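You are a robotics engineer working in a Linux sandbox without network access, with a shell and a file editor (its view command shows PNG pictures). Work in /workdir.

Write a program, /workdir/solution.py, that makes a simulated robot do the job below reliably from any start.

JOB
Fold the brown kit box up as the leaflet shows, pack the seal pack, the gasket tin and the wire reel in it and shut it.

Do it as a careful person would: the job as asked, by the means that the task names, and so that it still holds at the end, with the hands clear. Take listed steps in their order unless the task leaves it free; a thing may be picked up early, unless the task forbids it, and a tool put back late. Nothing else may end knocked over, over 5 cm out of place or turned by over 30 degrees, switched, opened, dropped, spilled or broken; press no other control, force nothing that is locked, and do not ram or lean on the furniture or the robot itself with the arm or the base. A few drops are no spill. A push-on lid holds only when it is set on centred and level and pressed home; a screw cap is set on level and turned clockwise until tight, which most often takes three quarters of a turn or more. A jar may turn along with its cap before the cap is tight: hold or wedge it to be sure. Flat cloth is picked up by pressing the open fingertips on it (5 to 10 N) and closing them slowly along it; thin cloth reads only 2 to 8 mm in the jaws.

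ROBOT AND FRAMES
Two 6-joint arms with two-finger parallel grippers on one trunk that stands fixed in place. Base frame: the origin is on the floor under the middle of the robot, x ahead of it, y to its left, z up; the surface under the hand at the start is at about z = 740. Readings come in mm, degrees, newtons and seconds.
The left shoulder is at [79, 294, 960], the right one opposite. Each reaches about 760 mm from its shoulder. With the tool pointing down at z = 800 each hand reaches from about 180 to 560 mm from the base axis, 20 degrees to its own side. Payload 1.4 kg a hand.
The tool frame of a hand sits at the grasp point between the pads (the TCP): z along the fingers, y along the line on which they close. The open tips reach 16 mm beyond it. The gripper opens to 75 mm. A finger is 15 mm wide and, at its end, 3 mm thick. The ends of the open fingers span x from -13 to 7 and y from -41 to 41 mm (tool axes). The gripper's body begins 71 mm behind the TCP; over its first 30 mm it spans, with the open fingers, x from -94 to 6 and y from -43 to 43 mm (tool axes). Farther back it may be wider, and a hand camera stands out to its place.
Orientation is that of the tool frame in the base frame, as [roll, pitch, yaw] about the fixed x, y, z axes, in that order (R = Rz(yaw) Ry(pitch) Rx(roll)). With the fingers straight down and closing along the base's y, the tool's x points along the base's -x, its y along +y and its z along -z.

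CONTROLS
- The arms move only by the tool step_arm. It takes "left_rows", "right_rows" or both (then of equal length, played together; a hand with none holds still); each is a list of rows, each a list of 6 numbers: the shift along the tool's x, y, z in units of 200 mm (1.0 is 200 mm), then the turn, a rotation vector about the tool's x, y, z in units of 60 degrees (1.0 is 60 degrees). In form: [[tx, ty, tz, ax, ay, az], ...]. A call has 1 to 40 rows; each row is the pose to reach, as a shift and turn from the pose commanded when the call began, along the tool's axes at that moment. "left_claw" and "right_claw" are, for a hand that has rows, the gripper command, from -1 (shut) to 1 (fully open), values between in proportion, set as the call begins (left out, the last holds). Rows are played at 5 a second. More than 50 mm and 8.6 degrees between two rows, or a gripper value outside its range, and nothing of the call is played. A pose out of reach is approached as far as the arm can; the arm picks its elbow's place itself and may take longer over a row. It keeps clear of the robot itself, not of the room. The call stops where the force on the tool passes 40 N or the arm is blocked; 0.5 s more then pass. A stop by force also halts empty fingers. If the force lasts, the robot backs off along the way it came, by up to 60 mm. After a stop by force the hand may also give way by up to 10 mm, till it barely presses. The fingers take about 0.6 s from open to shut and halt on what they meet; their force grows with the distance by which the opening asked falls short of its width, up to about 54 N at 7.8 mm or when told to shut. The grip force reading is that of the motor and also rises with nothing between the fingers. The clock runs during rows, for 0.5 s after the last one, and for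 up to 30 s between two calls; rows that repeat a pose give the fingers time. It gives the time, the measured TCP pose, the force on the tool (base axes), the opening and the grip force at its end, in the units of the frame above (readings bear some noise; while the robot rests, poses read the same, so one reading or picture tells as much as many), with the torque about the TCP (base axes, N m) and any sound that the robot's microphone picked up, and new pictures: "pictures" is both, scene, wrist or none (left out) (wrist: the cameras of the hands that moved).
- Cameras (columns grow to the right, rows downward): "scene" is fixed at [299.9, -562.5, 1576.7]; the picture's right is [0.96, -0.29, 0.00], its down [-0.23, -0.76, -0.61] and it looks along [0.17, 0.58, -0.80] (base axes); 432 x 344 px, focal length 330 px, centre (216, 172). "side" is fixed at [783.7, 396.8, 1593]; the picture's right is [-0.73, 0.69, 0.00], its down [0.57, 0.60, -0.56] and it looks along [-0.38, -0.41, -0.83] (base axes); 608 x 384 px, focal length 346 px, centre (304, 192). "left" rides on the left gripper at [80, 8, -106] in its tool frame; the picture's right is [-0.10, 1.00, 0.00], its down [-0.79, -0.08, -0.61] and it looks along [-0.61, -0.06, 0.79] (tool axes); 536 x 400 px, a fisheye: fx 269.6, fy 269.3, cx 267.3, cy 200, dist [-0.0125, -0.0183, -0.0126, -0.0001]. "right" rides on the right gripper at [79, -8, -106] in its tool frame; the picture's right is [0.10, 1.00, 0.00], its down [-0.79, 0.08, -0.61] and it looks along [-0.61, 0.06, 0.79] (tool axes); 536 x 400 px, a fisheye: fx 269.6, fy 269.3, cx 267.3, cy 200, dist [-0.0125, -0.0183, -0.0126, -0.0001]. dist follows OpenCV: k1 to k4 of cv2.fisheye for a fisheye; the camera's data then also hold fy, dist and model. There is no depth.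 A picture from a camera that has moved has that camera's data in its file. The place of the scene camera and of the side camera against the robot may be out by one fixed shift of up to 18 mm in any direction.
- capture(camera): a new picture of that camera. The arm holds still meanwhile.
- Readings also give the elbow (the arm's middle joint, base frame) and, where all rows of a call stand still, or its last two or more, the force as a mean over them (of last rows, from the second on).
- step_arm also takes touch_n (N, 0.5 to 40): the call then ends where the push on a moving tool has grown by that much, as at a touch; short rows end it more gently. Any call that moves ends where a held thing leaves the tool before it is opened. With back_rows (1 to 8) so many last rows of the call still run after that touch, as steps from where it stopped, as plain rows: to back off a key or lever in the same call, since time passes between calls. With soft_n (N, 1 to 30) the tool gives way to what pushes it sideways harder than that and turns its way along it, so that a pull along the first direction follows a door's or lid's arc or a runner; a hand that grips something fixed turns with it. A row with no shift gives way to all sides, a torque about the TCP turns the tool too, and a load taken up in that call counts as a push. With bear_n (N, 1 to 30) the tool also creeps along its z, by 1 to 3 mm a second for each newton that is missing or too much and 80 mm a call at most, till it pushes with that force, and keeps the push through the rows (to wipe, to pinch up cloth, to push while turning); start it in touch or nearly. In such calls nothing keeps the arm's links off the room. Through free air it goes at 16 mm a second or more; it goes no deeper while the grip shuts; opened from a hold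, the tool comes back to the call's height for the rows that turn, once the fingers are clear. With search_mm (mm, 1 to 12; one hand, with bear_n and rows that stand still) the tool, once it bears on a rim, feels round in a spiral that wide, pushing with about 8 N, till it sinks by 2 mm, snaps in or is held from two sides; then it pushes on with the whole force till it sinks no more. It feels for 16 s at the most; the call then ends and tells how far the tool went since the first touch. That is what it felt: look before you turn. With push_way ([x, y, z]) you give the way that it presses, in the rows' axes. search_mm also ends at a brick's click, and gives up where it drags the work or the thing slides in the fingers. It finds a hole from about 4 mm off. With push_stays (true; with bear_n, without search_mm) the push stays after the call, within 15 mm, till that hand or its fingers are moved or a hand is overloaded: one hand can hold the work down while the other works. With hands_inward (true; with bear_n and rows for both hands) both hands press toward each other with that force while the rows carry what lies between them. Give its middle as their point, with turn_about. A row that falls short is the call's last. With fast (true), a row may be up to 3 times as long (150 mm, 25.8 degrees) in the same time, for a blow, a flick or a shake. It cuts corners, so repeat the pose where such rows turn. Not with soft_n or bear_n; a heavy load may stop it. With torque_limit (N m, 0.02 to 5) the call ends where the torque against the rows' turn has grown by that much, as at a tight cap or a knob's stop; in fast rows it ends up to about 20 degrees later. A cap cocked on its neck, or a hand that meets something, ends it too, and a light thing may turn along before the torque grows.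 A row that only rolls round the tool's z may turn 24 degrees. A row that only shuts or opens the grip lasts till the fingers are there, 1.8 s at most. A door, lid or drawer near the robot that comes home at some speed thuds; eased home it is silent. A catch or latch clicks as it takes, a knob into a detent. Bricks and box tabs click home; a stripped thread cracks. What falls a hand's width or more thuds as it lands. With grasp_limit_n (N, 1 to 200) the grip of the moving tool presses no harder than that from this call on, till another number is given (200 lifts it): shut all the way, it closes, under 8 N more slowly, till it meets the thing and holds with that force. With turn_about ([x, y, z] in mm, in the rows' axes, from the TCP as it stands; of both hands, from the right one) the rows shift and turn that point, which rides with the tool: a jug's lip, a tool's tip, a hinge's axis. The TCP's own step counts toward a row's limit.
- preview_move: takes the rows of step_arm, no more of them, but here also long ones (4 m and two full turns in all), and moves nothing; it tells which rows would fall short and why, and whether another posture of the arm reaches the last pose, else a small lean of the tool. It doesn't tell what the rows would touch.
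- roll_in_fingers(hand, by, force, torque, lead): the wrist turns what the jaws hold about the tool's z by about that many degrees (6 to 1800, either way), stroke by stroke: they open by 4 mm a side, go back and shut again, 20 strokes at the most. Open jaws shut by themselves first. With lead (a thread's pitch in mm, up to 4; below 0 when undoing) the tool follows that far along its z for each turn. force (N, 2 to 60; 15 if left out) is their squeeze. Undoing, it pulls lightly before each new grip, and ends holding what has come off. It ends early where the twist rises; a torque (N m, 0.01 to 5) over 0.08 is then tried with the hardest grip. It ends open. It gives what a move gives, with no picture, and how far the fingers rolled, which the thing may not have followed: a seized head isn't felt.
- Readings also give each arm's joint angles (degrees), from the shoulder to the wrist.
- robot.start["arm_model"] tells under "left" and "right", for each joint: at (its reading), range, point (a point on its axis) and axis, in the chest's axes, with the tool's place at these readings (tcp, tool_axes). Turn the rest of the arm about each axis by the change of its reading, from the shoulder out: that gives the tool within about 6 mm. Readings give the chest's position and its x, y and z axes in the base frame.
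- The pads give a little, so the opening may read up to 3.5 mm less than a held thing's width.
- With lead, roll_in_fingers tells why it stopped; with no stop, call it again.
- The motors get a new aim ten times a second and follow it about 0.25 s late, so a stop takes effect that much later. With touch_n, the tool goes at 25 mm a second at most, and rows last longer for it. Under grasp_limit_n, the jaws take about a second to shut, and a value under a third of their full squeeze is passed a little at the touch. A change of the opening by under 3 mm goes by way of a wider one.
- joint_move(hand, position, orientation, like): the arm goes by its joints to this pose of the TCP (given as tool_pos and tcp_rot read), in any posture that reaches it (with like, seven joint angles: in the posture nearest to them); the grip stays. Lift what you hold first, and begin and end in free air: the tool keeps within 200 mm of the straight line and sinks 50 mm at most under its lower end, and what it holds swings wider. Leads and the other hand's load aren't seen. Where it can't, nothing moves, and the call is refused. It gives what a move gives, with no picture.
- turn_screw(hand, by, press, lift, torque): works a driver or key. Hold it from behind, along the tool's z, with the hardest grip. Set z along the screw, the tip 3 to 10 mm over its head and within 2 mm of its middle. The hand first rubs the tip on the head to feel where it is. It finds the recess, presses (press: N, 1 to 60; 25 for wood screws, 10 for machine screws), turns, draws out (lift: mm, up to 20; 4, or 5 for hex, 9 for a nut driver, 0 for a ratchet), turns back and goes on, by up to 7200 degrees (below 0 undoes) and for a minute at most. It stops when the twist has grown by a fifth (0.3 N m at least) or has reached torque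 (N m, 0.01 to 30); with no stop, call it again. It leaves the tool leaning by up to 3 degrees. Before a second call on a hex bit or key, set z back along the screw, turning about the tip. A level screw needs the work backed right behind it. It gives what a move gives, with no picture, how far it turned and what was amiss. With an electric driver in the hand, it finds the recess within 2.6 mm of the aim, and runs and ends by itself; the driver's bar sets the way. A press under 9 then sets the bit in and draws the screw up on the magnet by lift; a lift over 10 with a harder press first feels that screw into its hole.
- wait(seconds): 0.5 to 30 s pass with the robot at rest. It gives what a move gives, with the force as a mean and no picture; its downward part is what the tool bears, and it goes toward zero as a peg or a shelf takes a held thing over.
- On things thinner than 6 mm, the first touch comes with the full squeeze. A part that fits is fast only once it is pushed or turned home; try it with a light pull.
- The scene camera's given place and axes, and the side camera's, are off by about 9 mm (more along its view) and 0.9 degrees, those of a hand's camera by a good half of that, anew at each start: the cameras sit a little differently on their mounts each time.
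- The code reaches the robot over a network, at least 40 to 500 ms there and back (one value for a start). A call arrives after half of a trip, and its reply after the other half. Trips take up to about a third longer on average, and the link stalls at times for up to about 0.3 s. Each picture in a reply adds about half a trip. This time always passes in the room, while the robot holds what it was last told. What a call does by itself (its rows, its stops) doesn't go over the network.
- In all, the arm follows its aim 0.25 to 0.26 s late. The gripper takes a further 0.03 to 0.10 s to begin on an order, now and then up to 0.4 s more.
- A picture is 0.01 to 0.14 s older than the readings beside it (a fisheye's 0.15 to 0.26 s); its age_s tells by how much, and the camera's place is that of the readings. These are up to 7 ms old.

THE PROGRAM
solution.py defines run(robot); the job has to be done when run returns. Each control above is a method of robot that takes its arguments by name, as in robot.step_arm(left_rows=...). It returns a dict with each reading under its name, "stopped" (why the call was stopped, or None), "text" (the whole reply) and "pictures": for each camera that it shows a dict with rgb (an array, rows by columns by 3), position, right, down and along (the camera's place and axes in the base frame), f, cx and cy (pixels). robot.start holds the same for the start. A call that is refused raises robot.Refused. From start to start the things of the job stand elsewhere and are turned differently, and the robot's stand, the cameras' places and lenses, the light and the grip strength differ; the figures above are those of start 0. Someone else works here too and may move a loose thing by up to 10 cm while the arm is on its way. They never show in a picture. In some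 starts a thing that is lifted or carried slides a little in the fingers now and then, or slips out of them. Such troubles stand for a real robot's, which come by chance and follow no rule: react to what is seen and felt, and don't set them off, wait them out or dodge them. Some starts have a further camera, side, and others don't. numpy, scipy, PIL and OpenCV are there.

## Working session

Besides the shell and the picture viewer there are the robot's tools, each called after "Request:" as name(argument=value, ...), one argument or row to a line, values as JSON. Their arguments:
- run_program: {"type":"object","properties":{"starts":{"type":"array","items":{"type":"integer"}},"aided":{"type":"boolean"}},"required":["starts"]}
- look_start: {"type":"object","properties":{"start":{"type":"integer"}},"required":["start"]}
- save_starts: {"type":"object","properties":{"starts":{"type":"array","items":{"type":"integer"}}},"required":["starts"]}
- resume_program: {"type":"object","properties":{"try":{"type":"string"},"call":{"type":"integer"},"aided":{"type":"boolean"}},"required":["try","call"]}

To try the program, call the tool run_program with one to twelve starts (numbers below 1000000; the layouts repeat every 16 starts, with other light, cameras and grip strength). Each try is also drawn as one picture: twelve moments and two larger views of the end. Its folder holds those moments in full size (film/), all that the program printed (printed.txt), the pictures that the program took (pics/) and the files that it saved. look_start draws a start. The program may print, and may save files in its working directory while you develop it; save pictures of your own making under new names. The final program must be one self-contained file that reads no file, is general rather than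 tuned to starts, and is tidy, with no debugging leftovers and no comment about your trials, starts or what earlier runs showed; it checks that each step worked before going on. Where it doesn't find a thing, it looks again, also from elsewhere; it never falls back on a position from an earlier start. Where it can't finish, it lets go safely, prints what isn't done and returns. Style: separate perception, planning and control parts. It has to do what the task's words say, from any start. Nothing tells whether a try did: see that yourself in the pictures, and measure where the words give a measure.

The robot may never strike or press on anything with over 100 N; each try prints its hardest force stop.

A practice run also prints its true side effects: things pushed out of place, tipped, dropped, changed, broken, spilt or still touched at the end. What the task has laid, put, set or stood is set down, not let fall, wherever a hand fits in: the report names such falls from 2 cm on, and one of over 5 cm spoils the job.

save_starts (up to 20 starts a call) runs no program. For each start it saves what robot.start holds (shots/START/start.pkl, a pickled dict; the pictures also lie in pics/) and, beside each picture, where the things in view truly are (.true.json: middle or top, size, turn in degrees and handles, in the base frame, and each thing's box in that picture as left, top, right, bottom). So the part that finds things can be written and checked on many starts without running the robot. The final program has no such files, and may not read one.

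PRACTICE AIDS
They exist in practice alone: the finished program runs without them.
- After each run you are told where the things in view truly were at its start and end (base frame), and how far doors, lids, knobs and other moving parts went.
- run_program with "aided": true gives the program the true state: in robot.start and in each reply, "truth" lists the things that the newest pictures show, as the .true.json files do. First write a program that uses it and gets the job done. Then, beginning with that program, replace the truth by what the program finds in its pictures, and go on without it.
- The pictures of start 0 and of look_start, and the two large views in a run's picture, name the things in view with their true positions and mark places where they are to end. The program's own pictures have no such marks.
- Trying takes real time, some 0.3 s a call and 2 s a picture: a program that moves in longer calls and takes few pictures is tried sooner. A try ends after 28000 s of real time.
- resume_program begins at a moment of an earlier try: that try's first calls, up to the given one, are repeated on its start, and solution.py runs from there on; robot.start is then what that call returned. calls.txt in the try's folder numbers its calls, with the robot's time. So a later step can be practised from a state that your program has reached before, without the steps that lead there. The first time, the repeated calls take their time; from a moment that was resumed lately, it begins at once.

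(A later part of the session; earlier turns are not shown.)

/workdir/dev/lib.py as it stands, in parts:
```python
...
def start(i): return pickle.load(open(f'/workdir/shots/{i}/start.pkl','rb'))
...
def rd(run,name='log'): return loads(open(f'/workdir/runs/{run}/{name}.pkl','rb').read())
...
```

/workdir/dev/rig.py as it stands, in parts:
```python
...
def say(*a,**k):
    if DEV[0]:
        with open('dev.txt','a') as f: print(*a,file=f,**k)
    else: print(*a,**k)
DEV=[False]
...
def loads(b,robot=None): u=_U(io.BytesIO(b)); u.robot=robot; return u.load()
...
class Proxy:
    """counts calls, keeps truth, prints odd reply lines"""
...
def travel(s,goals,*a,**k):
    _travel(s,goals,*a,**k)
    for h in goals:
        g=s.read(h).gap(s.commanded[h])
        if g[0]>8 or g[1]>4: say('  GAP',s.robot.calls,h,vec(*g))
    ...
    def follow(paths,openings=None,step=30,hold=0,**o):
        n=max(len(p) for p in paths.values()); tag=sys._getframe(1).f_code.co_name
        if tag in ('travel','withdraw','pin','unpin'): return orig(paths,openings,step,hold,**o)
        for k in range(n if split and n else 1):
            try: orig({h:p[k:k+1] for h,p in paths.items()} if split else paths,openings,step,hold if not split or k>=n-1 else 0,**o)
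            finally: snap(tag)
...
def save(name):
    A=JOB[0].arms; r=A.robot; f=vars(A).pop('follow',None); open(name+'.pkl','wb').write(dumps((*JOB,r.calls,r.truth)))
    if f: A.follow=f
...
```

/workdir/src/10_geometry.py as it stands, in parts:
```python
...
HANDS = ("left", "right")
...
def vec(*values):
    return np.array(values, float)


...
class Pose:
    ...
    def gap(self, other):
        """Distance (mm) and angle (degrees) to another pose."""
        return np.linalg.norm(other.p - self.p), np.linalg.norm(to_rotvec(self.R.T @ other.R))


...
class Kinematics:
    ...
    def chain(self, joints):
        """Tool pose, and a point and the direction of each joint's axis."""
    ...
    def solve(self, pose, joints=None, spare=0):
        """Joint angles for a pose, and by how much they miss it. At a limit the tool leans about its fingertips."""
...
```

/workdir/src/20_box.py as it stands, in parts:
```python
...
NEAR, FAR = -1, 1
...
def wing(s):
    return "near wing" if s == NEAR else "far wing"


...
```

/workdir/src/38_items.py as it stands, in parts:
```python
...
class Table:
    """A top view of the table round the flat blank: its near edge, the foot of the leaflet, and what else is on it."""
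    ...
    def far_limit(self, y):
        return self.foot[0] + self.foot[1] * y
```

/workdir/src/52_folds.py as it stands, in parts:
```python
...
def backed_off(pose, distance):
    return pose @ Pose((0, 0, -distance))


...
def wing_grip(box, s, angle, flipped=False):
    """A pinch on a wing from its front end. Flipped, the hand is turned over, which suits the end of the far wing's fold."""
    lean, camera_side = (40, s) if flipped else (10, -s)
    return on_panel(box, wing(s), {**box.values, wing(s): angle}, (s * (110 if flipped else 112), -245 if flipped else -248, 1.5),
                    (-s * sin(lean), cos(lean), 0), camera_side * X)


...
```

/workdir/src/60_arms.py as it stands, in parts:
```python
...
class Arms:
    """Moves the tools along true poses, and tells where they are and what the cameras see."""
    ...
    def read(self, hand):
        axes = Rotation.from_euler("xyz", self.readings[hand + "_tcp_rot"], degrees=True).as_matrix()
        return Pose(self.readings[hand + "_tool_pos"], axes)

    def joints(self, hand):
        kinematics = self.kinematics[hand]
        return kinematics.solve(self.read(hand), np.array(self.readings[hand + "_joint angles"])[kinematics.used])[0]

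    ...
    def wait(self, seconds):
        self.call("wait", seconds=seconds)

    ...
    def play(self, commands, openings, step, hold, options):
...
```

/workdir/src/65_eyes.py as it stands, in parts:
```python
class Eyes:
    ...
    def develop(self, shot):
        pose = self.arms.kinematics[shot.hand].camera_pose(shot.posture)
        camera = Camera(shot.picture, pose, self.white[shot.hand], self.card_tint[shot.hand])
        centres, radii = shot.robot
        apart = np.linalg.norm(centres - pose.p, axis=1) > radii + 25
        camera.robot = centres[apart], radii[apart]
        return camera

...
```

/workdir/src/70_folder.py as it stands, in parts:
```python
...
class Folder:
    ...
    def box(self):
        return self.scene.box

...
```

View /workdir/v/a.png

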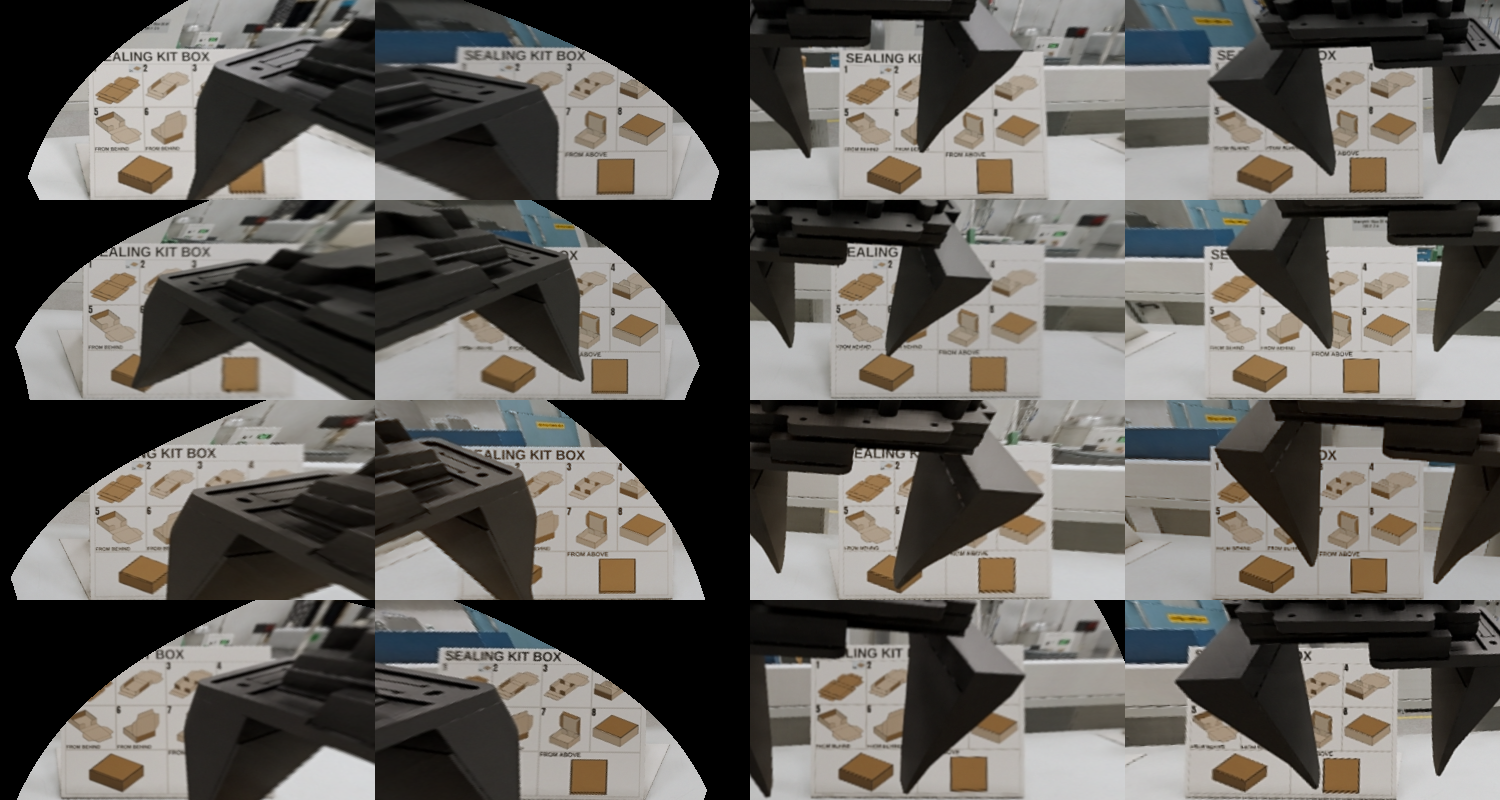

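```bash
cd /workdir; cat src/65_eyes.py src/36_calibrate.py; cat > /tmp/a.py <<'E'
exec(open('/workdir/dev/lib.py').read())
for s in (4,15,6,13,1,7,9,14):
    run=f'064_start{s}'
    j1=rd(run,'state_1')[0]; j2=rd(run,'state_4')[0]; L=rd(run)
    out=[]
    for j in (j1,j2):
        S=j.scene; cams=[S.eyes.develop(e['shot']) for e in L[:6]]; t=Table(cams,j1.scene.box,j1.scene.places); out+=[t.far_limit(-250),t.far_limit(100)]
    print(s,vec(*out),vec(j1.scene.table.far_limit(-250),j1.scene.table.far_limit(100)))
E
python3 /tmp/a.py
```

```text
class Eyes:
    """Takes pictures with the hand cameras, and learns their colours and their true places."""

    def __init__(self, arms):
        self.arms = arms
        self.white = dict.fromkeys(HANDS, (1, 1, 1))
        self.card_tint = dict.fromkeys(HANDS, 0.27)
        self.groups = []

    def shoot(self, hand):
        picture = self.arms.call("capture", camera=hand)["pictures"][hand]
        return Shot(hand, picture, self.arms.kinematics[hand].posture(self.arms.joints(hand)), self.arms.spheres())

    def develop(self, shot):
        pose = self.arms.kinematics[shot.hand].camera_pose(shot.posture)
        camera = Camera(shot.picture, pose, self.white[shot.hand], self.card_tint[shot.hand])
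        centres, radii = shot.robot
        apart = np.linalg.norm(centres - pose.p, axis=1) > radii + 25
        camera.robot = centres[apart], radii[apart]
        return camera

    def look(self, hand):
        return self.develop(self.shoot(hand))

    def tour(self, views):
        """Pictures from a list of views. Each has a pose for both hands, or None for one that is to keep out of the way."""
        shots = []
        for poses in views:
            self.arms.travel(poses, dict.fromkeys(poses, 75), hold=2)
            shots += [self.shoot(hand) for hand, pose in poses.items() if pose]
        return shots

    def learn_colours(self, shots):
        """Balances the cameras' colours, and gives the flat blank as they roughly show it (None if they don't)."""
        for hand in HANDS:
            self.white[hand] = white_of([Camera(shot.picture) for shot in shots if shot.hand == hand])
        blank, match = find_blank([self.develop(shot) for shot in shots])
        for hand in HANDS:
            self.card_tint[hand] = card_tint_of([self.develop(shot) for shot in shots if shot.hand == hand], blank)
        return blank if match > 0.2 else None

    def learn_arms(self, shots, blank):
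        """Calibrates the arms on pictures of the flat blank, and gives its place (None if they disagree)."""
        sightings = [s for s in (sight_blank(shot, self.develop(shot), blank) for shot in shots) if s]
        if any(sum(s.hand == hand for s in sightings) < 2 for hand in HANDS):
            return None
        errors, blank, misfit = calibrate(self.arms.kinematics, self.groups + [sightings])
        if misfit > 2:
            return None
        self.groups.append(sightings)
        for hand, kinematics in self.arms.kinematics.items():
            kinematics.errors = errors[hand]
            cameras = [self.develop(shot) for shot in shots if shot.hand == hand]
            kinematics.tool_in_camera = locate_tool(cameras, kinematics.mount) or kinematics.tool_in_camera
        return blank


Shot = namedtuple("Shot", "hand picture posture robot")
Sighting = namedtuple("Sighting", "hand posture eye weights")


def sight_blank(shot, camera, blank):
    """A hand camera's pose in the frame of the flat blank, with weights that tell how sure it is; or None."""
    spread = np.repeat((20.0, 3.0), 3)
    fit = Fit([camera], find_blank([camera], blank, 60, 9)[0], {}, spread[2:4], reaches=(16, 12, 8, 5, 3, 3))
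    if fit.quality < 0.6 or fit.matched < 50:
        return None
    doubt = np.linalg.inv(4 * fit.information[-6:, -6:] + np.eye(6)) * np.outer(spread, spread)
    doubt += np.diag(np.repeat((0.4, 0.08), 3) ** 2)
    return Sighting(shot.hand, shot.posture, fit.box.pose.inverse() @ fit.eyes[0], np.linalg.cholesky(np.linalg.inv(doubt)).T)


def calibrate(kinematics, groups):
    """The arms' errors at which each group of sightings agrees on one place of the blank.

    Also gives that place for the last group, and how badly its sightings still disagree (about 1 is good).
    """
    count = len(Kinematics.SPREAD)

    def unpack(x):
        errors = {hand: x[k * count:(k + 1) * count] * Kinematics.SPREAD for k, hand in enumerate(HANDS)}
        return errors, x[2 * count:].reshape(-1, 3) * (20, 20, 5)

    def misfits(x):
        errors, places = unpack(x)
        parts = [x[:2 * count]]
        for place, sightings in zip(places, groups):
            for s in sightings:
                miss = (table_pose(*place) @ s.eye).inverse() @ kinematics[s.hand].camera_pose(s.posture, errors[s.hand])
                parts.append(s.weights @ np.r_[miss.p, to_rotvec(miss.R)])
        return np.concatenate(parts)

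    first = [kinematics[hand].errors / Kinematics.SPREAD for hand in HANDS]
    for sightings in groups:
        blank = kinematics[sightings[0].hand].camera_pose(sightings[0].posture) @ sightings[0].eye.inverse()
        first.append(vec(*blank.p[:2], to_rotvec(blank.R)[2]) / (20, 20, 5))
    result = least_squares(misfits, np.concatenate(first), loss="soft_l1", f_scale=2, max_nfev=15)
    errors, places = unpack(result.x)
    return errors, Box(dict(zip(("x", "y", "yaw"), places[-1]))), np.sqrt(np.mean(result.fun[-6 * len(groups[-1]):] ** 2))
4 [554.  603.  549.8 609.3] [552.4 608.4]
15 [558. 530. 556. 528.] [558. 530.]
6 [660.2 600.7 669.4 602.9] [659.6 603.6]
13 [617.  662.5 613.  658.5] [617.  662.5]
1 [696.  696.  698.2 694.7] [696. 696.]
7 [643.8 619.3 642.8 621.8] [644.6 620.1]
9 [627.6 655.6 629.4 653.9] [631.4 655.9]
14 [638. 673. 642. 677.] [638. 673.]
```

```bash
cd /workdir; cat dev/mk.py; cat > dev/e.py <<'E'
def run(robot):
    DEV[0]=True; r=Proxy(robot)
    job,k,c,T=loads(STATE,r); A=job.arms; S=job.scene; box=S.box
    A.readings={n:v for n,v in robot.start.items() if n!='pictures'}; A.commanded={h:A.read(h) for h in HANDS}; A.adrift=set()
    def rep(tag):
        say(tag,'gap',vec(*A.read('right').gap(A.commanded['right'])),'F',A.readings['right_contact_force'],'T',A.readings['right_wrist_torque'],'q',A.joints('right'),'cmd',A.kinematics['right'].solve(A.commanded['right'],A.joints('right'))[0])
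        for cam in ('scene','side'):
            if cam in robot.start['pictures']: r.capture(camera=cam)
    e=wing_grip(box,FAR,box[wing(FAR)])
    try:
        A.travel({'right':backed_off(e,70)},{'right':45}); rep('start'); A.wait(2); rep('wait')
        for d in (50,30,15,0):
            A.follow({'right':[backed_off(e,d)]},step=15,hold=2); rep(d)
    except Mishap: rep('stop')
E
python3 dev/mk.py dev/e.py runs/064_start4/at_301.pkl
```

```text
import sys,glob,base64,zlib
# mk.py [exp.py [state.pkl...]]   (no argument: the final program)
s=''.join(open(f).read() for f in sorted(glob.glob('/workdir/src/*.py')))
if len(sys.argv)>1:
    s+=open('/workdir/dev/rig.py').read()
    if len(sys.argv)>2: s+='\nSTATE=zlib.decompress(base64.b64decode(%r))\n'%base64.b64encode(zlib.compress(open(sys.argv[2],'rb').read()))
    s+=open(sys.argv[1]).read()
compile(s,'s','exec'); open('/workdir/solution.py','w').write(s)
```

Request:
run_program(
  starts=[4],
  aided=true,
)

```text
start 4: the program ran to its end; ended at 19 s after 12 calls; force stops 1, the hardest at 40 N; side effects: none; picture: runs/065_start4/film.png
truly, at the start (base frame, mm): brown kit box middle [385.0, 93.0, 741.0], turned -169.0 degrees; seal pack middle [265.0, 358.0, 750.0], turned 80.0 degrees; brown kit box inside top [385.0, 91.0, 743.0], turned -169.0 degrees; gasket tin middle [521.0, 286.0, 749.0], turned 124.0 degrees; wire reel middle [289.0, -296.0, 749.0], turned 158.0 degrees; brown kit box right back ear middle [295.0, -31.0, 741.0], turned to 0.0 degrees (shut 90.0, open 0.0); brown kit box right side middle [276.0, 73.0, 741.0], turned to 0.0 degrees (shut 90.0, open 0.0); brown kit box right lid wing middle [325.0, -132.0, 741.0], turned to 0.0 degrees (shut 90.0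, open 0.0); brown kit box back wall middle [405.0, -11.0, 741.0], turned to -0.0 degrees (shut 90.0, open 0.0); brown kit box inner wall middle [355.0, 252.0, 741.0], turned to 0.0 degrees (shut 90.0, open 0.0); brown kit box wall top middle [360.0, 225.0, 741.0], turned to -0.0 degrees (shut 90.0, open 0.0); brown kit box front wall middle [365.0, 198.0, 741.0], turned to -0.0 degrees (shut 90.0, open 0.0); brown kit box right front ear middle [256.0, 178.0, 741.0], turned to -0.0 degrees (shut 90.0, open 0.0); brown kit box lid middle [423.0, -111.0, 741.0], turned to 0.0 degrees (shut 90.0, open 0.0); brown kit box left front ear middle [474.0, 219.0, 741.0], turned to -0.0 degrees (shut 90.0, open 0.0); brown kit box left back ear middle [514.0, 10.0, 741.0], turned to 0.0 degrees (shut 90.0, open 0.0)
truly, at the end (base frame, mm): brown kit box middle [385.0, 93.0, 741.0], turned -169.0 degrees; seal pack middle [265.0, 358.0, 750.0], turned 80.0 degrees; brown kit box inside top [385.0, 91.0, 743.0], turned -169.0 degrees; gasket tin middle [521.0, 286.0, 749.0], turned 124.0 degrees; wire reel middle [289.0, -296.0, 749.0], turned 158.0 degrees; brown kit box left lid wing middle [523.0, -95.0, 741.0], turned to 0.0 degrees (shut 90.0, open 0.0); box leaflet middle [690.0, -76.0, 873.0], turned -94.0 degrees; brown kit box lid flap middle [441.0, -205.0, 741.0], turned to 0.0 degrees (shut 90.0, open 0.0); brown kit box lid middle [423.0, -111.0, 741.0], turned to 0.0 degrees (shut 90.0, open 0.0); brown kit box left back ear middle [514.0, 10.0, 741.0], turned to 0.0 degrees (shut 90.0, open 0.0); brown kit box back wall middle [405.0, -11.0, 741.0], turned to -0.0 degrees (shut 90.0, open 0.0); brown kit box inner wall middle [355.0, 252.0, 741.0], turned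 to 0.0 degrees (shut 90.0, open 0.0); brown kit box wall top middle [360.0, 225.0, 741.0], turned to -0.0 degrees (shut 90.0, open 0.0); brown kit box front wall middle [365.0, 198.0, 741.0], turned to -0.0 degrees (shut 90.0, open 0.0); brown kit box right lid wing middle [325.0, -132.0, 741.0], turned to 0.0 degrees (shut 90.0, open 0.0); brown kit box right front ear middle [256.0, 178.0, 741.0], turned to -0.0 degrees (shut 90.0, open 0.0)
truly, parts that move: brown kit box right back ear turns from 90 (shut) to 0 (open) degrees: 0 at the start, 0 to 0 on the way, 0 at the end; brown kit box right side turns from 90 (shut) to 0 (open) degrees: 0 at the start, 0 to 0 on the way, 0 at the end; brown kit box right lid wing turns from 90 (shut) to 0 (open) degrees: 0 at the start, 0 to 0 on the way, 0 at the end; brown kit box back wall turns from 90 (shut) to 0 (open) degrees: -0 at the start, -0 to -0 on the way, -0 at the end; brown kit box inner wall turns from 90 (shut) to 0 (open) degrees: 0 at the start, 0 to 0 on the way, 0 at the end; brown kit box wall top turns from 90 (shut) to 0 (open) degrees: -0 at the start, -0 to -0 on the way, -0 at the end; brown kit box front wall turns from 90 (shut) to 0 (open) degrees: -0 at the start, -0 to -0 on the way, -0 at the end; brown kit box right front ear turns from 90 (shut) to 0 (open) degrees: -0 at the start, -0 to -0 on the way, -0 at the end
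```

```bash
cd /workdir; cat runs/065_start4/dev.txt | cut -c1-250; ls runs/065_start4/pics; python3 - <<'E'
from PIL import Image; import glob
f=sorted(glob.glob('/workdir/runs/065_start4/pics/*.png')); ims=[Image.open(x) for x in f if 'scene' in x or 'side' in x][-2:]
ims=[i.resize((i.width*2,i.height*2),Image.LANCZOS) for i in ims]
M=Image.new('RGB',(sum(i.width for i in ims),max(i.height for i in ims))); x=0
for i in ims: M.paste(i,(x,0)); x+=i.width
M.save('/workdir/v/a.png')
E
```

```text
  GAP 1 right [39.1 14.1]
start gap [39.1 14.1] F [-4.7, 1.5, -2.5] T [-0.03, -0.49, 0.01] q [-3.  65.6 28.6 72.2 40.1 29.9] cmd [-3.  66.4 28.  86.  40.  30. ]
wait gap [37.7 13.5] F [-6.9, 1.9, -1.9] T [-0.04, -0.53, -0.02] q [-2.9 65.4 29.6 72.  40.2 30. ] cmd [-3.  66.4 28.  86.  40.  30. ]
50 gap [33.2 11.7] F [-0.3, 0.2, -0.9] T [-0.01, -0.42, -0.01] q [-1.9 67.1 29.9 73.6 41.4 31.8] cmd [-1.6 68.2 28.  86.  41.6 32.1]
  # 10 ['stopped in row 5 (right hand): the force on the tool passed its limit at 40 N (the readings are from after the']
  MISHAP ('stopped in row 5 (right hand): the force on the tool passed its limit at 40 N (the readings are from after the stop); the commanded pose is now the measured one',) ['play:1504', 'follow:1432', 'run:2298', '<module>:74']
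stop gap [0. 0.] F [1.7, 0.2, -0.3] T [-0.07, -0.05, 0.01] q [ 2.9 71.6 29.6 68.2 51.6 16.8] cmd [ 2.9 71.6 29.6 68.2 51.6 16.8]
000_left.json
000_left.png
000_right.json
000_right.png
000_scene.json
000_scene.png
000_side.json
000_side.png
003_scene.json
003_scene.png
004_side.json
004_side.png
006_scene.json
006_scene.png
007_side.json
007_side.png
009_scene.json
009_scene.png
010_side.json
010_side.png
012_scene.json
012_scene.png
013_side.json
013_side.png
```

View /workdir/v/a.png

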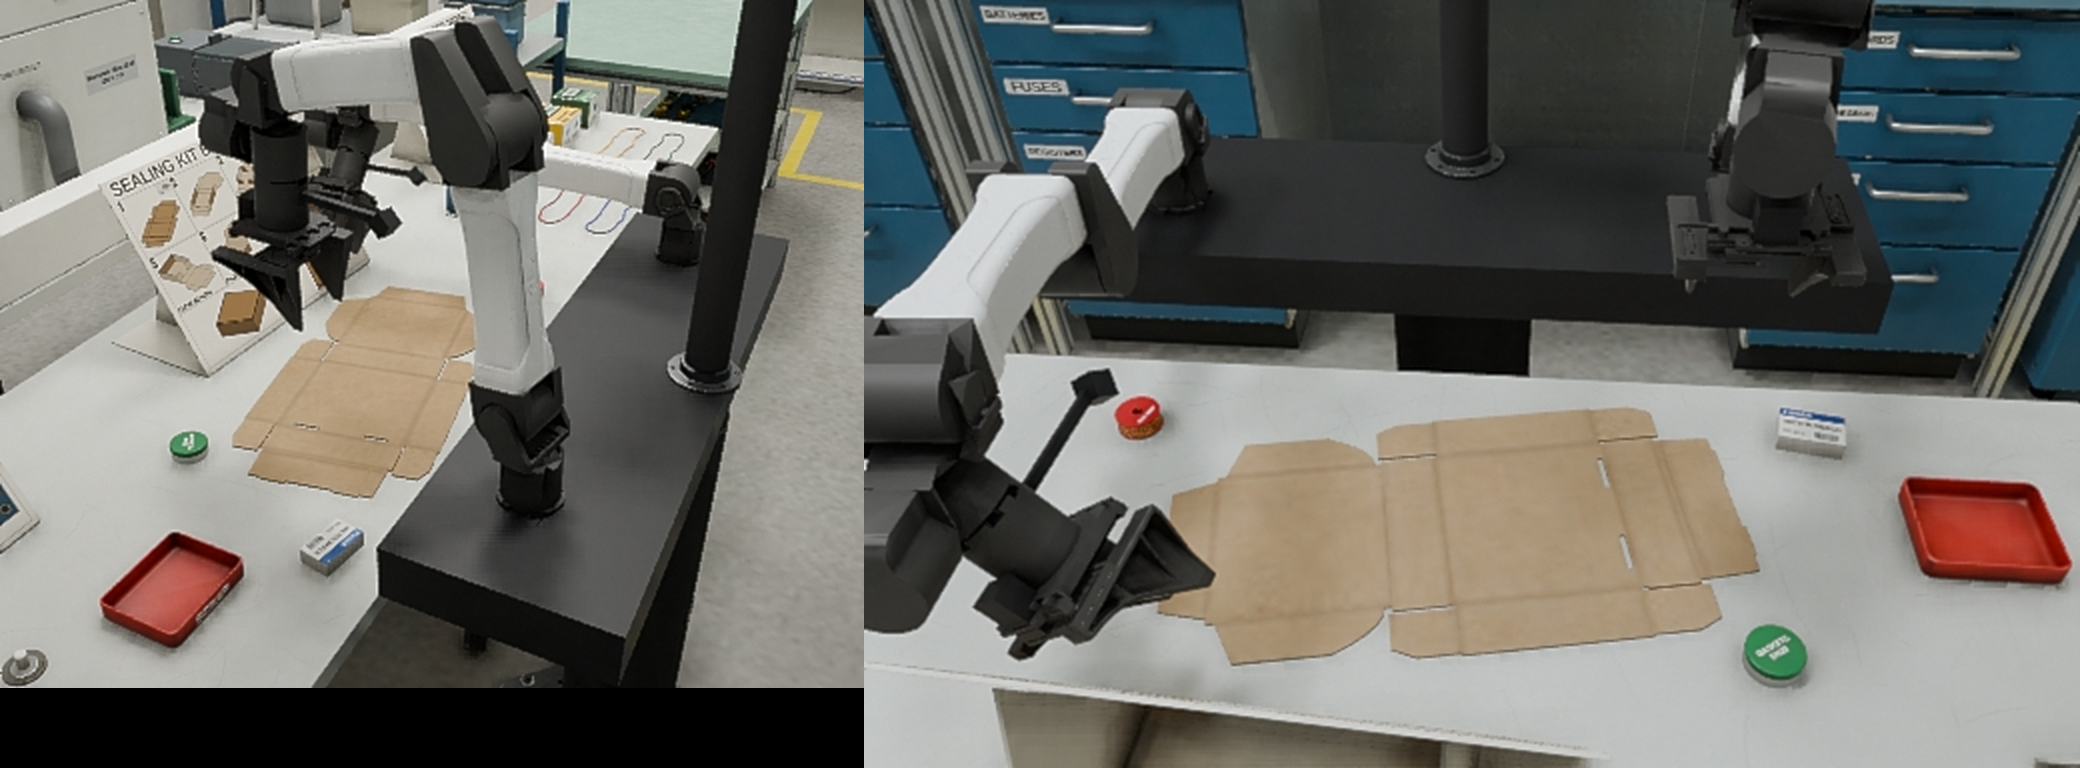

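```bash
cd /workdir; cat > dev/e.py <<'E'
def run(robot):
    DEV[0]=True; r=Proxy(robot)
    job,k,c,T=loads(STATE,r); A=job.arms; S=job.scene; box=S.box; K=A.kinematics['right']
    A.readings={n:v for n,v in robot.start.items() if n!='pictures'}; A.commanded={h:A.read(h) for h in HANDS}; A.adrift=set()
    def go(q):
        q=vec(*q); q0=K.solve(A.commanded['right'],A.joints('right'))[0]; n=int(np.abs(q-q0).max()/4)+1
        try: A.play({'right':[K.chain(q0+(q-q0)*(k+1)/n)[0] for k in range(n)]},{},48,3,{})
        except Mishap: pass
        say(q,'err',A.joints('right')-q,'F',A.readings['right_contact_force'],'T',A.readings['right_wrist_torque'])
    for base in ((-3,45,60),(-3,66,28)):
      for j5 in (40,55,25):
        for j6 in (0,30,55):
            for j4 in (65,75,86,65): go((*base,j4,j5,j6))
E
python3 dev/mk.py dev/e.py runs/064_start4/at_301.pkl
```

```text
(no output)
```

Request:
run_program(
  starts=[4],
  aided=true,
)

```text
start 4: the program ran to its end; ended at 196 s after 72 calls; force stops 0; side effects: none; picture: runs/066_start4/film.png
truly, at the start (base frame, mm): brown kit box middle [385.0, 93.0, 741.0], turned -169.0 degrees; seal pack middle [265.0, 358.0, 750.0], turned 80.0 degrees; brown kit box inside top [385.0, 91.0, 743.0], turned -169.0 degrees; gasket tin middle [521.0, 286.0, 749.0], turned 124.0 degrees; wire reel middle [289.0, -296.0, 749.0], turned 158.0 degrees; brown kit box right back ear middle [295.0, -31.0, 741.0], turned to 0.0 degrees (shut 90.0, open 0.0); brown kit box right side middle [276.0, 73.0, 741.0], turned to 0.0 degrees (shut 90.0, open 0.0); brown kit box right lid wing middle [325.0, -132.0, 741.0], turned to 0.0 degrees (shut 90.0, open 0.0); brown kit box back wall middle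 [405.0, -11.0, 741.0], turned to -0.0 degrees (shut 90.0, open 0.0); brown kit box inner wall middle [355.0, 252.0, 741.0], turned to 0.0 degrees (shut 90.0, open 0.0); brown kit box wall top middle [360.0, 225.0, 741.0], turned to -0.0 degrees (shut 90.0, open 0.0); brown kit box front wall middle [365.0, 198.0, 741.0], turned to -0.0 degrees (shut 90.0, open 0.0); brown kit box right front ear middle [256.0, 178.0, 741.0], turned to -0.0 degrees (shut 90.0, open 0.0); brown kit box lid middle [423.0, -111.0, 741.0], turned to 0.0 degrees (shut 90.0, open 0.0); brown kit box left front ear middle [474.0, 219.0, 741.0], turned to -0.0 degrees (shut 90.0, open 0.0); brown kit box left back ear middle [514.0, 10.0, 741.0], turned to 0.0 degrees (shut 90.0, open 0.0)
truly, at the end (base frame, mm): brown kit box middle [385.0, 93.0, 741.0], turned -169.0 degrees; seal pack middle [265.0, 358.0, 750.0], turned 80.0 degrees; brown kit box inside top [385.0, 91.0, 743.0], turned -169.0 degrees; gasket tin middle [521.0, 286.0, 749.0], turned 124.0 degrees; wire reel middle [289.0, -296.0, 749.0], turned 158.0 degrees; box leaflet middle [689.0, -77.0, 873.0], turned -94.0 degrees; brown kit box inner wall middle [355.0, 252.0, 741.0], turned to 0.0 degrees (shut 90.0, open 0.0); brown kit box wall top middle [360.0, 225.0, 741.0], turned to -0.0 degrees (shut 90.0, open 0.0); brown kit box front wall middle [365.0, 198.0, 741.0], turned to -0.0 degrees (shut 90.0, open 0.0); brown kit box left lid wing middle [523.0, -95.0, 741.0], turned to 0.0 degrees (shut 90.0, open 0.0); brown kit box right front ear middle [256.0, 178.0, 741.0], turned to -0.0 degrees (shut 90.0, open 0.0); brown kit box left front ear middle [474.0, 219.0, 741.0], turned to -0.0 degrees (shut 90.0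, open 0.0); brown kit box lid flap middle [441.0, -205.0, 741.0], turned to 0.0 degrees (shut 90.0, open 0.0); brown kit box lid middle [423.0, -111.0, 741.0], turned to 0.0 degrees (shut 90.0, open 0.0); brown kit box right side middle [276.0, 73.0, 741.0], turned to 0.0 degrees (shut 90.0, open 0.0); brown kit box left back ear middle [514.0, 10.0, 741.0], turned to 0.0 degrees (shut 90.0, open 0.0)
truly, parts that move: brown kit box right back ear turns from 90 (shut) to 0 (open) degrees: 0 at the start, 0 to 0 on the way, 0 at the end; brown kit box right side turns from 90 (shut) to 0 (open) degrees: 0 at the start, 0 to 0 on the way, 0 at the end; brown kit box right lid wing turns from 90 (shut) to 0 (open) degrees: 0 at the start, 0 to 0 on the way, 0 at the end; brown kit box back wall turns from 90 (shut) to 0 (open) degrees: -0 at the start, -0 to -0 on the way, -0 at the end; brown kit box inner wall turns from 90 (shut) to 0 (open) degrees: 0 at the start, 0 to 0 on the way, 0 at the end; brown kit box wall top turns from 90 (shut) to 0 (open) degrees: -0 at the start, -0 to -0 on the way, -0 at the end; brown kit box front wall turns from 90 (shut) to 0 (open) degrees: -0 at the start, -0 to -0 on the way, -0 at the end; brown kit box right front ear turns from 90 (shut) to 0 (open) degrees: -0 at the start, -0 to -0 on the way, -0 at the end
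```

```bash
cd /workdir; cat runs/066_start4/dev.txt | cut -c1-170 | grep -v MISHAP | grep -v '\. 65\. '
```

```text
[-3. 45. 60. 75. 40.  0.] err [-0.1 -0.6  0.5  0.   0.1 -0.5] F [-0.1, 0.0, -1.1] T [0.02, -0.01, -0.01]
[-3. 45. 60. 86. 40.  0.] err [-0.1  0.1 -0.1 -3.8  0.1 -0.3] F [0.1, 0.2, -1.2] T [0.03, -0.12, 0.01]
[-3. 45. 60. 75. 40. 30.] err [ 0.1  0.4 -0.5  0.2  0.2  0. ] F [-0.2, 0.2, -0.6] T [0.03, 0.02, 0.04]
[-3. 45. 60. 86. 40. 30.] err [ 0.1  0.5 -0.8 -3.9  0.2  0.1] F [1.2, -0.4, -0.2] T [-0.01, -0.11, -0.02]
[-3. 45. 60. 75. 40. 55.] err [ 0.1  0.3 -0.2  0.1  0.1 -0. ] F [0.8, -0.2, -0.2] T [-0.01, -0.01, -0.01]
[-3. 45. 60. 86. 40. 55.] err [ 0.   0.1 -0.4 -4.1  0.1 -0.1] F [-0.8, 0.4, -0.8] T [-0.01, -0.17, -0.02]
[-3. 45. 60. 75. 55.  0.] err [ 0.   0.5 -1.3  0.9  0.  -0.1] F [-1.2, 0.3, 0.8] T [0.0, 0.02, 0.02]
[-3. 45. 60. 86. 55.  0.] err [-0.1  0.5 -1.  -4.1  0.1 -0.3] F [-0.5, 0.8, -1.0] T [-0.02, -0.14, 0.0]
[-3. 45. 60. 75. 55. 30.] err [ 0.1  0.1 -1.   0.5 -0.   0.1] F [-1.3, 0.6, -0.3] T [-0.05, -0.01, -0.02]
[-3. 45. 60. 86. 55. 30.] err [ 0.   0.4 -1.1 -4.2  0.   0.1] F [0.7, 0.9, 0.2] T [-0.02, -0.13, 0.01]
[-3. 45. 60. 75. 55. 55.] err [ 0.1  0.3 -0.7  0.4  0.1 -0.1] F [-2.8, -0.6, 0.2] T [-0.01, -0.04, -0.02]
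[-3. 45. 60. 86. 55. 55.] err [ 0.1  0.   0.5 -4.   0.2  0.2] F [-1.2, 1.0, 0.0] T [0.01, -0.13, -0.01]
[-3. 45. 60. 75. 25.  0.] err [ 0.1  0.2 -0.9  0.1  0.2  0.2] F [0.0, -0.6, -0.6] T [-0.04, 0.01, -0.01]
[-3. 45. 60. 86. 25.  0.] err [ 0.1  0.4 -0.4 -3.4  0.2  0.4] F [1.0, -0.3, 0.4] T [-0.02, -0.08, 0.0]
[-3. 45. 60. 75. 25. 30.] err [ 0.   0.1  0.2 -0.5  0.1  0.2] F [1.1, 0.8, -0.6] T [0.04, 0.0, -0.01]
[-3. 45. 60. 86. 25. 30.] err [ 0.   0.1 -0.2 -3.5  0.  -0.2] F [-1.1, 0.6, -0.4] T [0.01, -0.16, -0.01]
[-3. 45. 60. 75. 25. 55.] err [ 0.1 -0.   0.2 -1.   0.   0.6] F [0.4, -0.3, -0.4] T [-0.02, 0.03, 0.01]
[-3. 45. 60. 86. 25. 55.] err [ 0.   0.2 -0.4 -3.7  0.1 -0. ] F [-0.9, 0.8, -0.4] T [-0.01, -0.15, 0.02]
[-3. 66. 28. 75. 40.  0.] err [ 0.1 -0.8  3.4 -4.4 -0.1  0.2] F [-12.2, 2.9, -2.9] T [0.0, -0.17, 0.0]
[-3. 66. 28. 86. 40.  0.] err [  0.2   0.1   1.5 -14.1   0.2   0.4] F [-1.9, 0.9, -2.4] T [-0.02, -0.48, 0.02]
  # 40 ['stopped in row 9 (right hand): the arm was blocked; the commanded pose is now the measured one']
[-3. 66. 28. 75. 40. 30.] err [ 0.1 -1.8  2.8 -1.5  0.1 -0. ] F [-1.0, -0.3, -1.0] T [0.02, -0.01, 0.02]
[-3. 66. 28. 86. 40. 30.] err [  0.1  -0.4   3.8 -15.2   0.1  -0.1] F [-14.9, 3.5, -4.8] T [-0.03, -0.59, 0.0]
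[-3. 66. 28. 75. 40. 55.] err [ 0.1 -0.2  0.1 -2.8  0.1 -0.1] F [2.3, 0.0, 0.6] T [0.0, -0.09, 0.02]
[-3. 66. 28. 86. 40. 55.] err [  0.   -1.2   1.1 -13.2   0.2  -0.1] F [-2.9, 1.7, -1.4] T [-0.03, -0.41, -0.02]
[-3. 66. 28. 75. 55.  0.] err [-0.  -0.8  1.4 -3.   0.1 -0. ] F [-3.2, -0.4, -0.5] T [0.0, -0.07, -0.01]
[-3. 66. 28. 86. 55.  0.] err [  0.   -0.6   0.9 -13.9   0.1  -0.1] F [-4.7, 1.3, -2.9] T [0.02, -0.45, 0.0]
[-3. 66. 28. 75. 55. 30.] err [-0.  -1.7  1.  -3.4  0.1 -0.1] F [-5.5, 0.1, 0.3] T [0.01, -0.11, -0.02]
[-3. 66. 28. 86. 55. 30.] err [  0.2  -0.8   1.1 -12.5   0.1  -0. ] F [1.0, 0.7, -1.4] T [0.01, -0.36, 0.02]
[-3. 66. 28. 75. 55. 55.] err [ 0.1 -1.2  1.9 -3.8  0.2  0. ] F [-6.4, 1.5, -2.0] T [-0.01, -0.14, -0.03]
[-3. 66. 28. 86. 55. 55.] err [  0.1   0.4   0.3 -13.    0.1   0.2] F [2.0, -0.1, -0.3] T [0.0, -0.41, -0.02]
[-3. 66. 28. 75. 25.  0.] err [ 0.  -0.9  1.3 -1.1  0.3 -0.3] F [1.2, -0.7, -1.0] T [0.02, -0.02, -0.02]
[-3. 66. 28. 86. 25.  0.] err [  0.   -1.3   1.1 -12.2   0.2  -0. ] F [-2.1, 2.4, -1.3] T [-0.03, -0.43, 0.02]
[-3. 66. 28. 75. 25. 30.] err [ 0.  -0.5  0.2 -2.5  0.4 -0.3] F [-3.3, 0.1, -0.3] T [0.08, -0.1, 0.03]
[-3. 66. 28. 86. 25. 30.] err [  0.    0.1  -0.2 -12.6   0.2  -0.2] F [1.3, 1.9, -0.6] T [-0.01, -0.43, 0.02]
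[-3. 66. 28. 75. 25. 55.] err [ 0.  -0.6  1.4 -3.   0.1 -0.2] F [-5.5, 2.0, -2.0] T [-0.04, -0.15, -0.01]
[-3. 66. 28. 86. 25. 55.] err [  0.1   0.2  -0.4 -12.1   0.2  -0.2] F [1.9, 0.6, -0.5] T [-0.05, -0.42, 0.02]
```

```bash
cd /workdir; cat > dev/e.py <<'E'
def run(robot):
    DEV[0]=True; r=Proxy(robot); A=Arms(r)
    say(robot.start['arm_model']['right']['range'])
    def go(h,q,tell=False):
        K=A.kinematics[h]
        q=vec(*q); q0=K.solve(A.commanded[h],A.joints(h))[0]; n=int(np.abs(q-q0).max()/4)+1
        try: A.play({h:[K.chain(q0+(q-q0)*(k+1)/n)[0] for k in range(n)]},{},48,3,{})
        except Mishap: pass
        if tell: say(h,q,'err',A.joints(h)-q,'F',A.readings[h+'_contact_force'],'T',A.readings[h+'_wrist_torque'],A.readings[h+'_joint angles'],A.read(h).p.round())
    for h,m in (('right',1),('left',-1)):
      for base in ((-3,20,60),(-3,20,30),(-3,45,30),(-3,56,30),(-3,66,30),(-20,66,30),(-3,45,60)):
        base=vec(*base)*(1,1,1)
        for j4 in (65,86,65): go(h,(*base,j4,40,0),j4==86)
      go(h,A.kinematics[h].home)
    say(A.readings['text'])
E
python3 dev/mk.py dev/e.py
```

```text
(no output)
```

Request:
run_program(
  starts=[4,13],
)

```text
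start 4: the program ran to its end; ended at 130 s after 44 calls; force stops 0; side effects: none; picture: runs/067_start4/film.png
truly, at the start (base frame, mm): brown kit box middle [385.0, 93.0, 741.0], turned -169.0 degrees; seal pack middle [265.0, 358.0, 750.0], turned 80.0 degrees; brown kit box inside top [385.0, 91.0, 743.0], turned -169.0 degrees; gasket tin middle [521.0, 286.0, 749.0], turned 124.0 degrees; wire reel middle [289.0, -296.0, 749.0], turned 158.0 degrees; brown kit box right back ear middle [295.0, -31.0, 741.0], turned to 0.0 degrees (shut 90.0, open 0.0); brown kit box right side middle [276.0, 73.0, 741.0], turned to 0.0 degrees (shut 90.0, open 0.0); brown kit box right lid wing middle [325.0, -132.0, 741.0], turned to 0.0 degrees (shut 90.0, open 0.0); brown kit box back wall middle [405.0, -11.0, 741.0], turned to -0.0 degrees (shut 90.0, open 0.0); brown kit box inner wall middle [355.0, 252.0, 741.0], turned to 0.0 degrees (shut 90.0, open 0.0); brown kit box wall top middle [360.0, 225.0, 741.0], turned to -0.0 degrees (shut 90.0, open 0.0); brown kit box front wall middle [365.0, 198.0, 741.0], turned to -0.0 degrees (shut 90.0, open 0.0); brown kit box right front ear middle [256.0, 178.0, 741.0], turned to -0.0 degrees (shut 90.0, open 0.0); brown kit box lid middle [423.0, -111.0, 741.0], turned to 0.0 degrees (shut 90.0, open 0.0); brown kit box left front ear middle [474.0, 219.0, 741.0], turned to -0.0 degrees (shut 90.0, open 0.0); brown kit box left back ear middle [514.0, 10.0, 741.0], turned to 0.0 degrees (shut 90.0, open 0.0)
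truly, at the end (base frame, mm): brown kit box middle [385.0, 93.0, 741.0], turned -169.0 degrees; seal pack middle [265.0, 358.0, 750.0], turned 80.0 degrees; brown kit box inside top [385.0, 91.0, 743.0], turned -169.0 degrees; gasket tin middle [521.0, 286.0, 749.0], turned 124.0 degrees; wire reel middle [289.0, -296.0, 749.0], turned 158.0 degrees; brown kit box right back ear middle [295.0, -31.0, 741.0], turned to 0.0 degrees (shut 90.0, open 0.0); brown kit box right side middle [276.0, 73.0, 741.0], turned to 0.0 degrees (shut 90.0, open 0.0); brown kit box right lid wing middle [325.0, -132.0, 741.0], turned to 0.0 degrees (shut 90.0, open 0.0); brown kit box back wall middle [405.0, -11.0, 741.0], turned to -0.0 degrees (shut 90.0, open 0.0); brown kit box inner wall middle [355.0, 252.0, 741.0], turned to 0.0 degrees (shut 90.0, open 0.0); brown kit box wall top middle [360.0, 225.0, 741.0], turned to -0.0 degrees (shut 90.0, open 0.0); brown kit box front wall middle [365.0, 198.0, 741.0], turned to -0.0 degrees (shut 90.0, open 0.0); brown kit box right front ear middle [256.0, 178.0, 741.0], turned to -0.0 degrees (shut 90.0, open 0.0); brown kit box lid middle [423.0, -111.0, 741.0], turned to 0.0 degrees (shut 90.0, open 0.0); brown kit box left front ear middle [474.0, 219.0, 741.0], turned to -0.0 degrees (shut 90.0, open 0.0); brown kit box left back ear middle [514.0, 10.0, 741.0], turned to 0.0 degrees (shut 90.0, open 0.0)
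truly, parts that move: brown kit box right back ear turns from 90 (shut) to 0 (open) degrees: 0 at the start, 0 to 0 on the way, 0 at the end; brown kit box right side turns from 90 (shut) to 0 (open) degrees: 0 at the start, 0 to 0 on the way, 0 at the end; brown kit box right lid wing turns from 90 (shut) to 0 (open) degrees: 0 at the start, 0 to 0 on the way, 0 at the end; brown kit box back wall turns from 90 (shut) to 0 (open) degrees: -0 at the start, -0 to -0 on the way, -0 at the end; brown kit box inner wall turns from 90 (shut) to 0 (open) degrees: 0 at the start, 0 to 0 on the way, 0 at the end; brown kit box wall top turns from 90 (shut) to 0 (open) degrees: -0 at the start, -0 to -0 on the way, -0 at the end; brown kit box front wall turns from 90 (shut) to 0 (open) degrees: -0 at the start, -0 to -0 on the way, -0 at the end; brown kit box right front ear turns from 90 (shut) to 0 (open) degrees: -0 at the start, -0 to -0 on the way, -0 at the end

start 13: the program ran to its end; ended at 122 s after 44 calls; force stops 0; side effects: none; picture: runs/067_start13/film.png
truly, at the start (base frame, mm): brown kit box middle [422.0, 47.0, 741.0], turned 166.0 degrees; seal pack middle [370.0, 352.0, 750.0], turned 1.0 degrees; brown kit box inside top [421.0, 45.0, 743.0], turned 166.0 degrees; gasket tin middle [512.0, 305.0, 749.0], turned 82.0 degrees; wire reel middle [478.0, -500.0, 749.0], turned -43.0 degrees; brown kit box right back ear middle [289.0, -29.0, 741.0], turned to 0.0 degrees (shut 90.0, open 0.0); brown kit box right lid wing middle [273.0, -133.0, 741.0], turned to 0.0 degrees (shut 90.0, open 0.0); brown kit box back wall middle [396.0, -56.0, 741.0], turned to -0.0 degrees (shut 90.0, open 0.0); brown kit box lid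 middle [372.0, -154.0, 741.0], turned to -0.0 degrees (shut 90.0, open 0.0); brown kit box right side middle [314.0, 74.0, 741.0], turned to -0.0 degrees (shut 90.0, open 0.0); brown kit box lid flap middle [349.0, -248.0, 741.0], turned to 0.0 degrees (shut 90.0, open 0.0); brown kit box left lid wing middle [469.0, -182.0, 741.0], turned to 0.0 degrees (shut 90.0, open 0.0); brown kit box left back ear middle [504.0, -82.0, 741.0], turned to 0.0 degrees (shut 90.0, open 0.0); brown kit box left side middle [530.0, 20.0, 741.0], turned to 0.0 degrees (shut 90.0, open 0.0); brown kit box right front ear middle [340.0, 178.0, 741.0], turned to -0.0 degrees (shut 90.0, open 0.0); brown kit box front wall middle [447.0, 150.0, 741.0], turned to -0.0 degrees (shut 90.0, open 0.0)
truly, at the end (base frame, mm): brown kit box middle [422.0, 47.0, 741.0], turned 166.0 degrees; seal pack middle [370.0, 352.0, 750.0], turned 1.0 degrees; brown kit box inside top [421.0, 45.0, 743.0], turned 166.0 degrees; gasket tin middle [512.0, 305.0, 749.0], turned 82.0 degrees; wire reel middle [478.0, -500.0, 749.0], turned -43.0 degrees; brown kit box right back ear middle [289.0, -29.0, 741.0], turned to 0.0 degrees (shut 90.0, open 0.0); brown kit box right lid wing middle [273.0, -133.0, 741.0], turned to 0.0 degrees (shut 90.0, open 0.0); brown kit box back wall middle [396.0, -56.0, 741.0], turned to -0.0 degrees (shut 90.0, open 0.0); brown kit box lid middle [372.0, -154.0, 741.0], turned to -0.0 degrees (shut 90.0, open 0.0); brown kit box right side middle [314.0, 74.0, 741.0], turned to -0.0 degrees (shut 90.0, open 0.0); brown kit box lid flap middle [349.0, -248.0, 741.0], turned to 0.0 degrees (shut 90.0, open 0.0); brown kit box left lid wing middle [469.0, -182.0, 741.0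], turned to 0.0 degrees (shut 90.0, open 0.0); brown kit box left back ear middle [504.0, -82.0, 741.0], turned to 0.0 degrees (shut 90.0, open 0.0); brown kit box left side middle [530.0, 20.0, 741.0], turned to 0.0 degrees (shut 90.0, open 0.0); brown kit box right front ear middle [340.0, 178.0, 741.0], turned to -0.0 degrees (shut 90.0, open 0.0); brown kit box front wall middle [447.0, 150.0, 741.0], turned to -0.0 degrees (shut 90.0, open 0.0)
truly, parts that move: brown kit box right back ear turns from 90 (shut) to 0 (open) degrees: 0 at the start, 0 to 0 on the way, 0 at the end; brown kit box right lid wing turns from 90 (shut) to 0 (open) degrees: 0 at the start, 0 to 0 on the way, 0 at the end; brown kit box back wall turns from 90 (shut) to 0 (open) degrees: -0 at the start, -0 to -0 on the way, -0 at the end; brown kit box lid turns from 90 (shut) to 0 (open) degrees: -0 at the start, -0 to -0 on the way, -0 at the end; brown kit box right side turns from 90 (shut) to 0 (open) degrees: -0 at the start, -0 to -0 on the way, -0 at the end; brown kit box lid flap turns from 90 (shut) to 0 (open) degrees: 0 at the start, 0 to 0 on the way, 0 at the end; brown kit box left lid wing turns from 90 (shut) to 0 (open) degrees: 0 at the start, 0 to 0 on the way, 0 at the end; brown kit box left back ear turns from 90 (shut) to 0 (open) degrees: 0 at the start, 0 to 0 on the way, 0 at the end
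```

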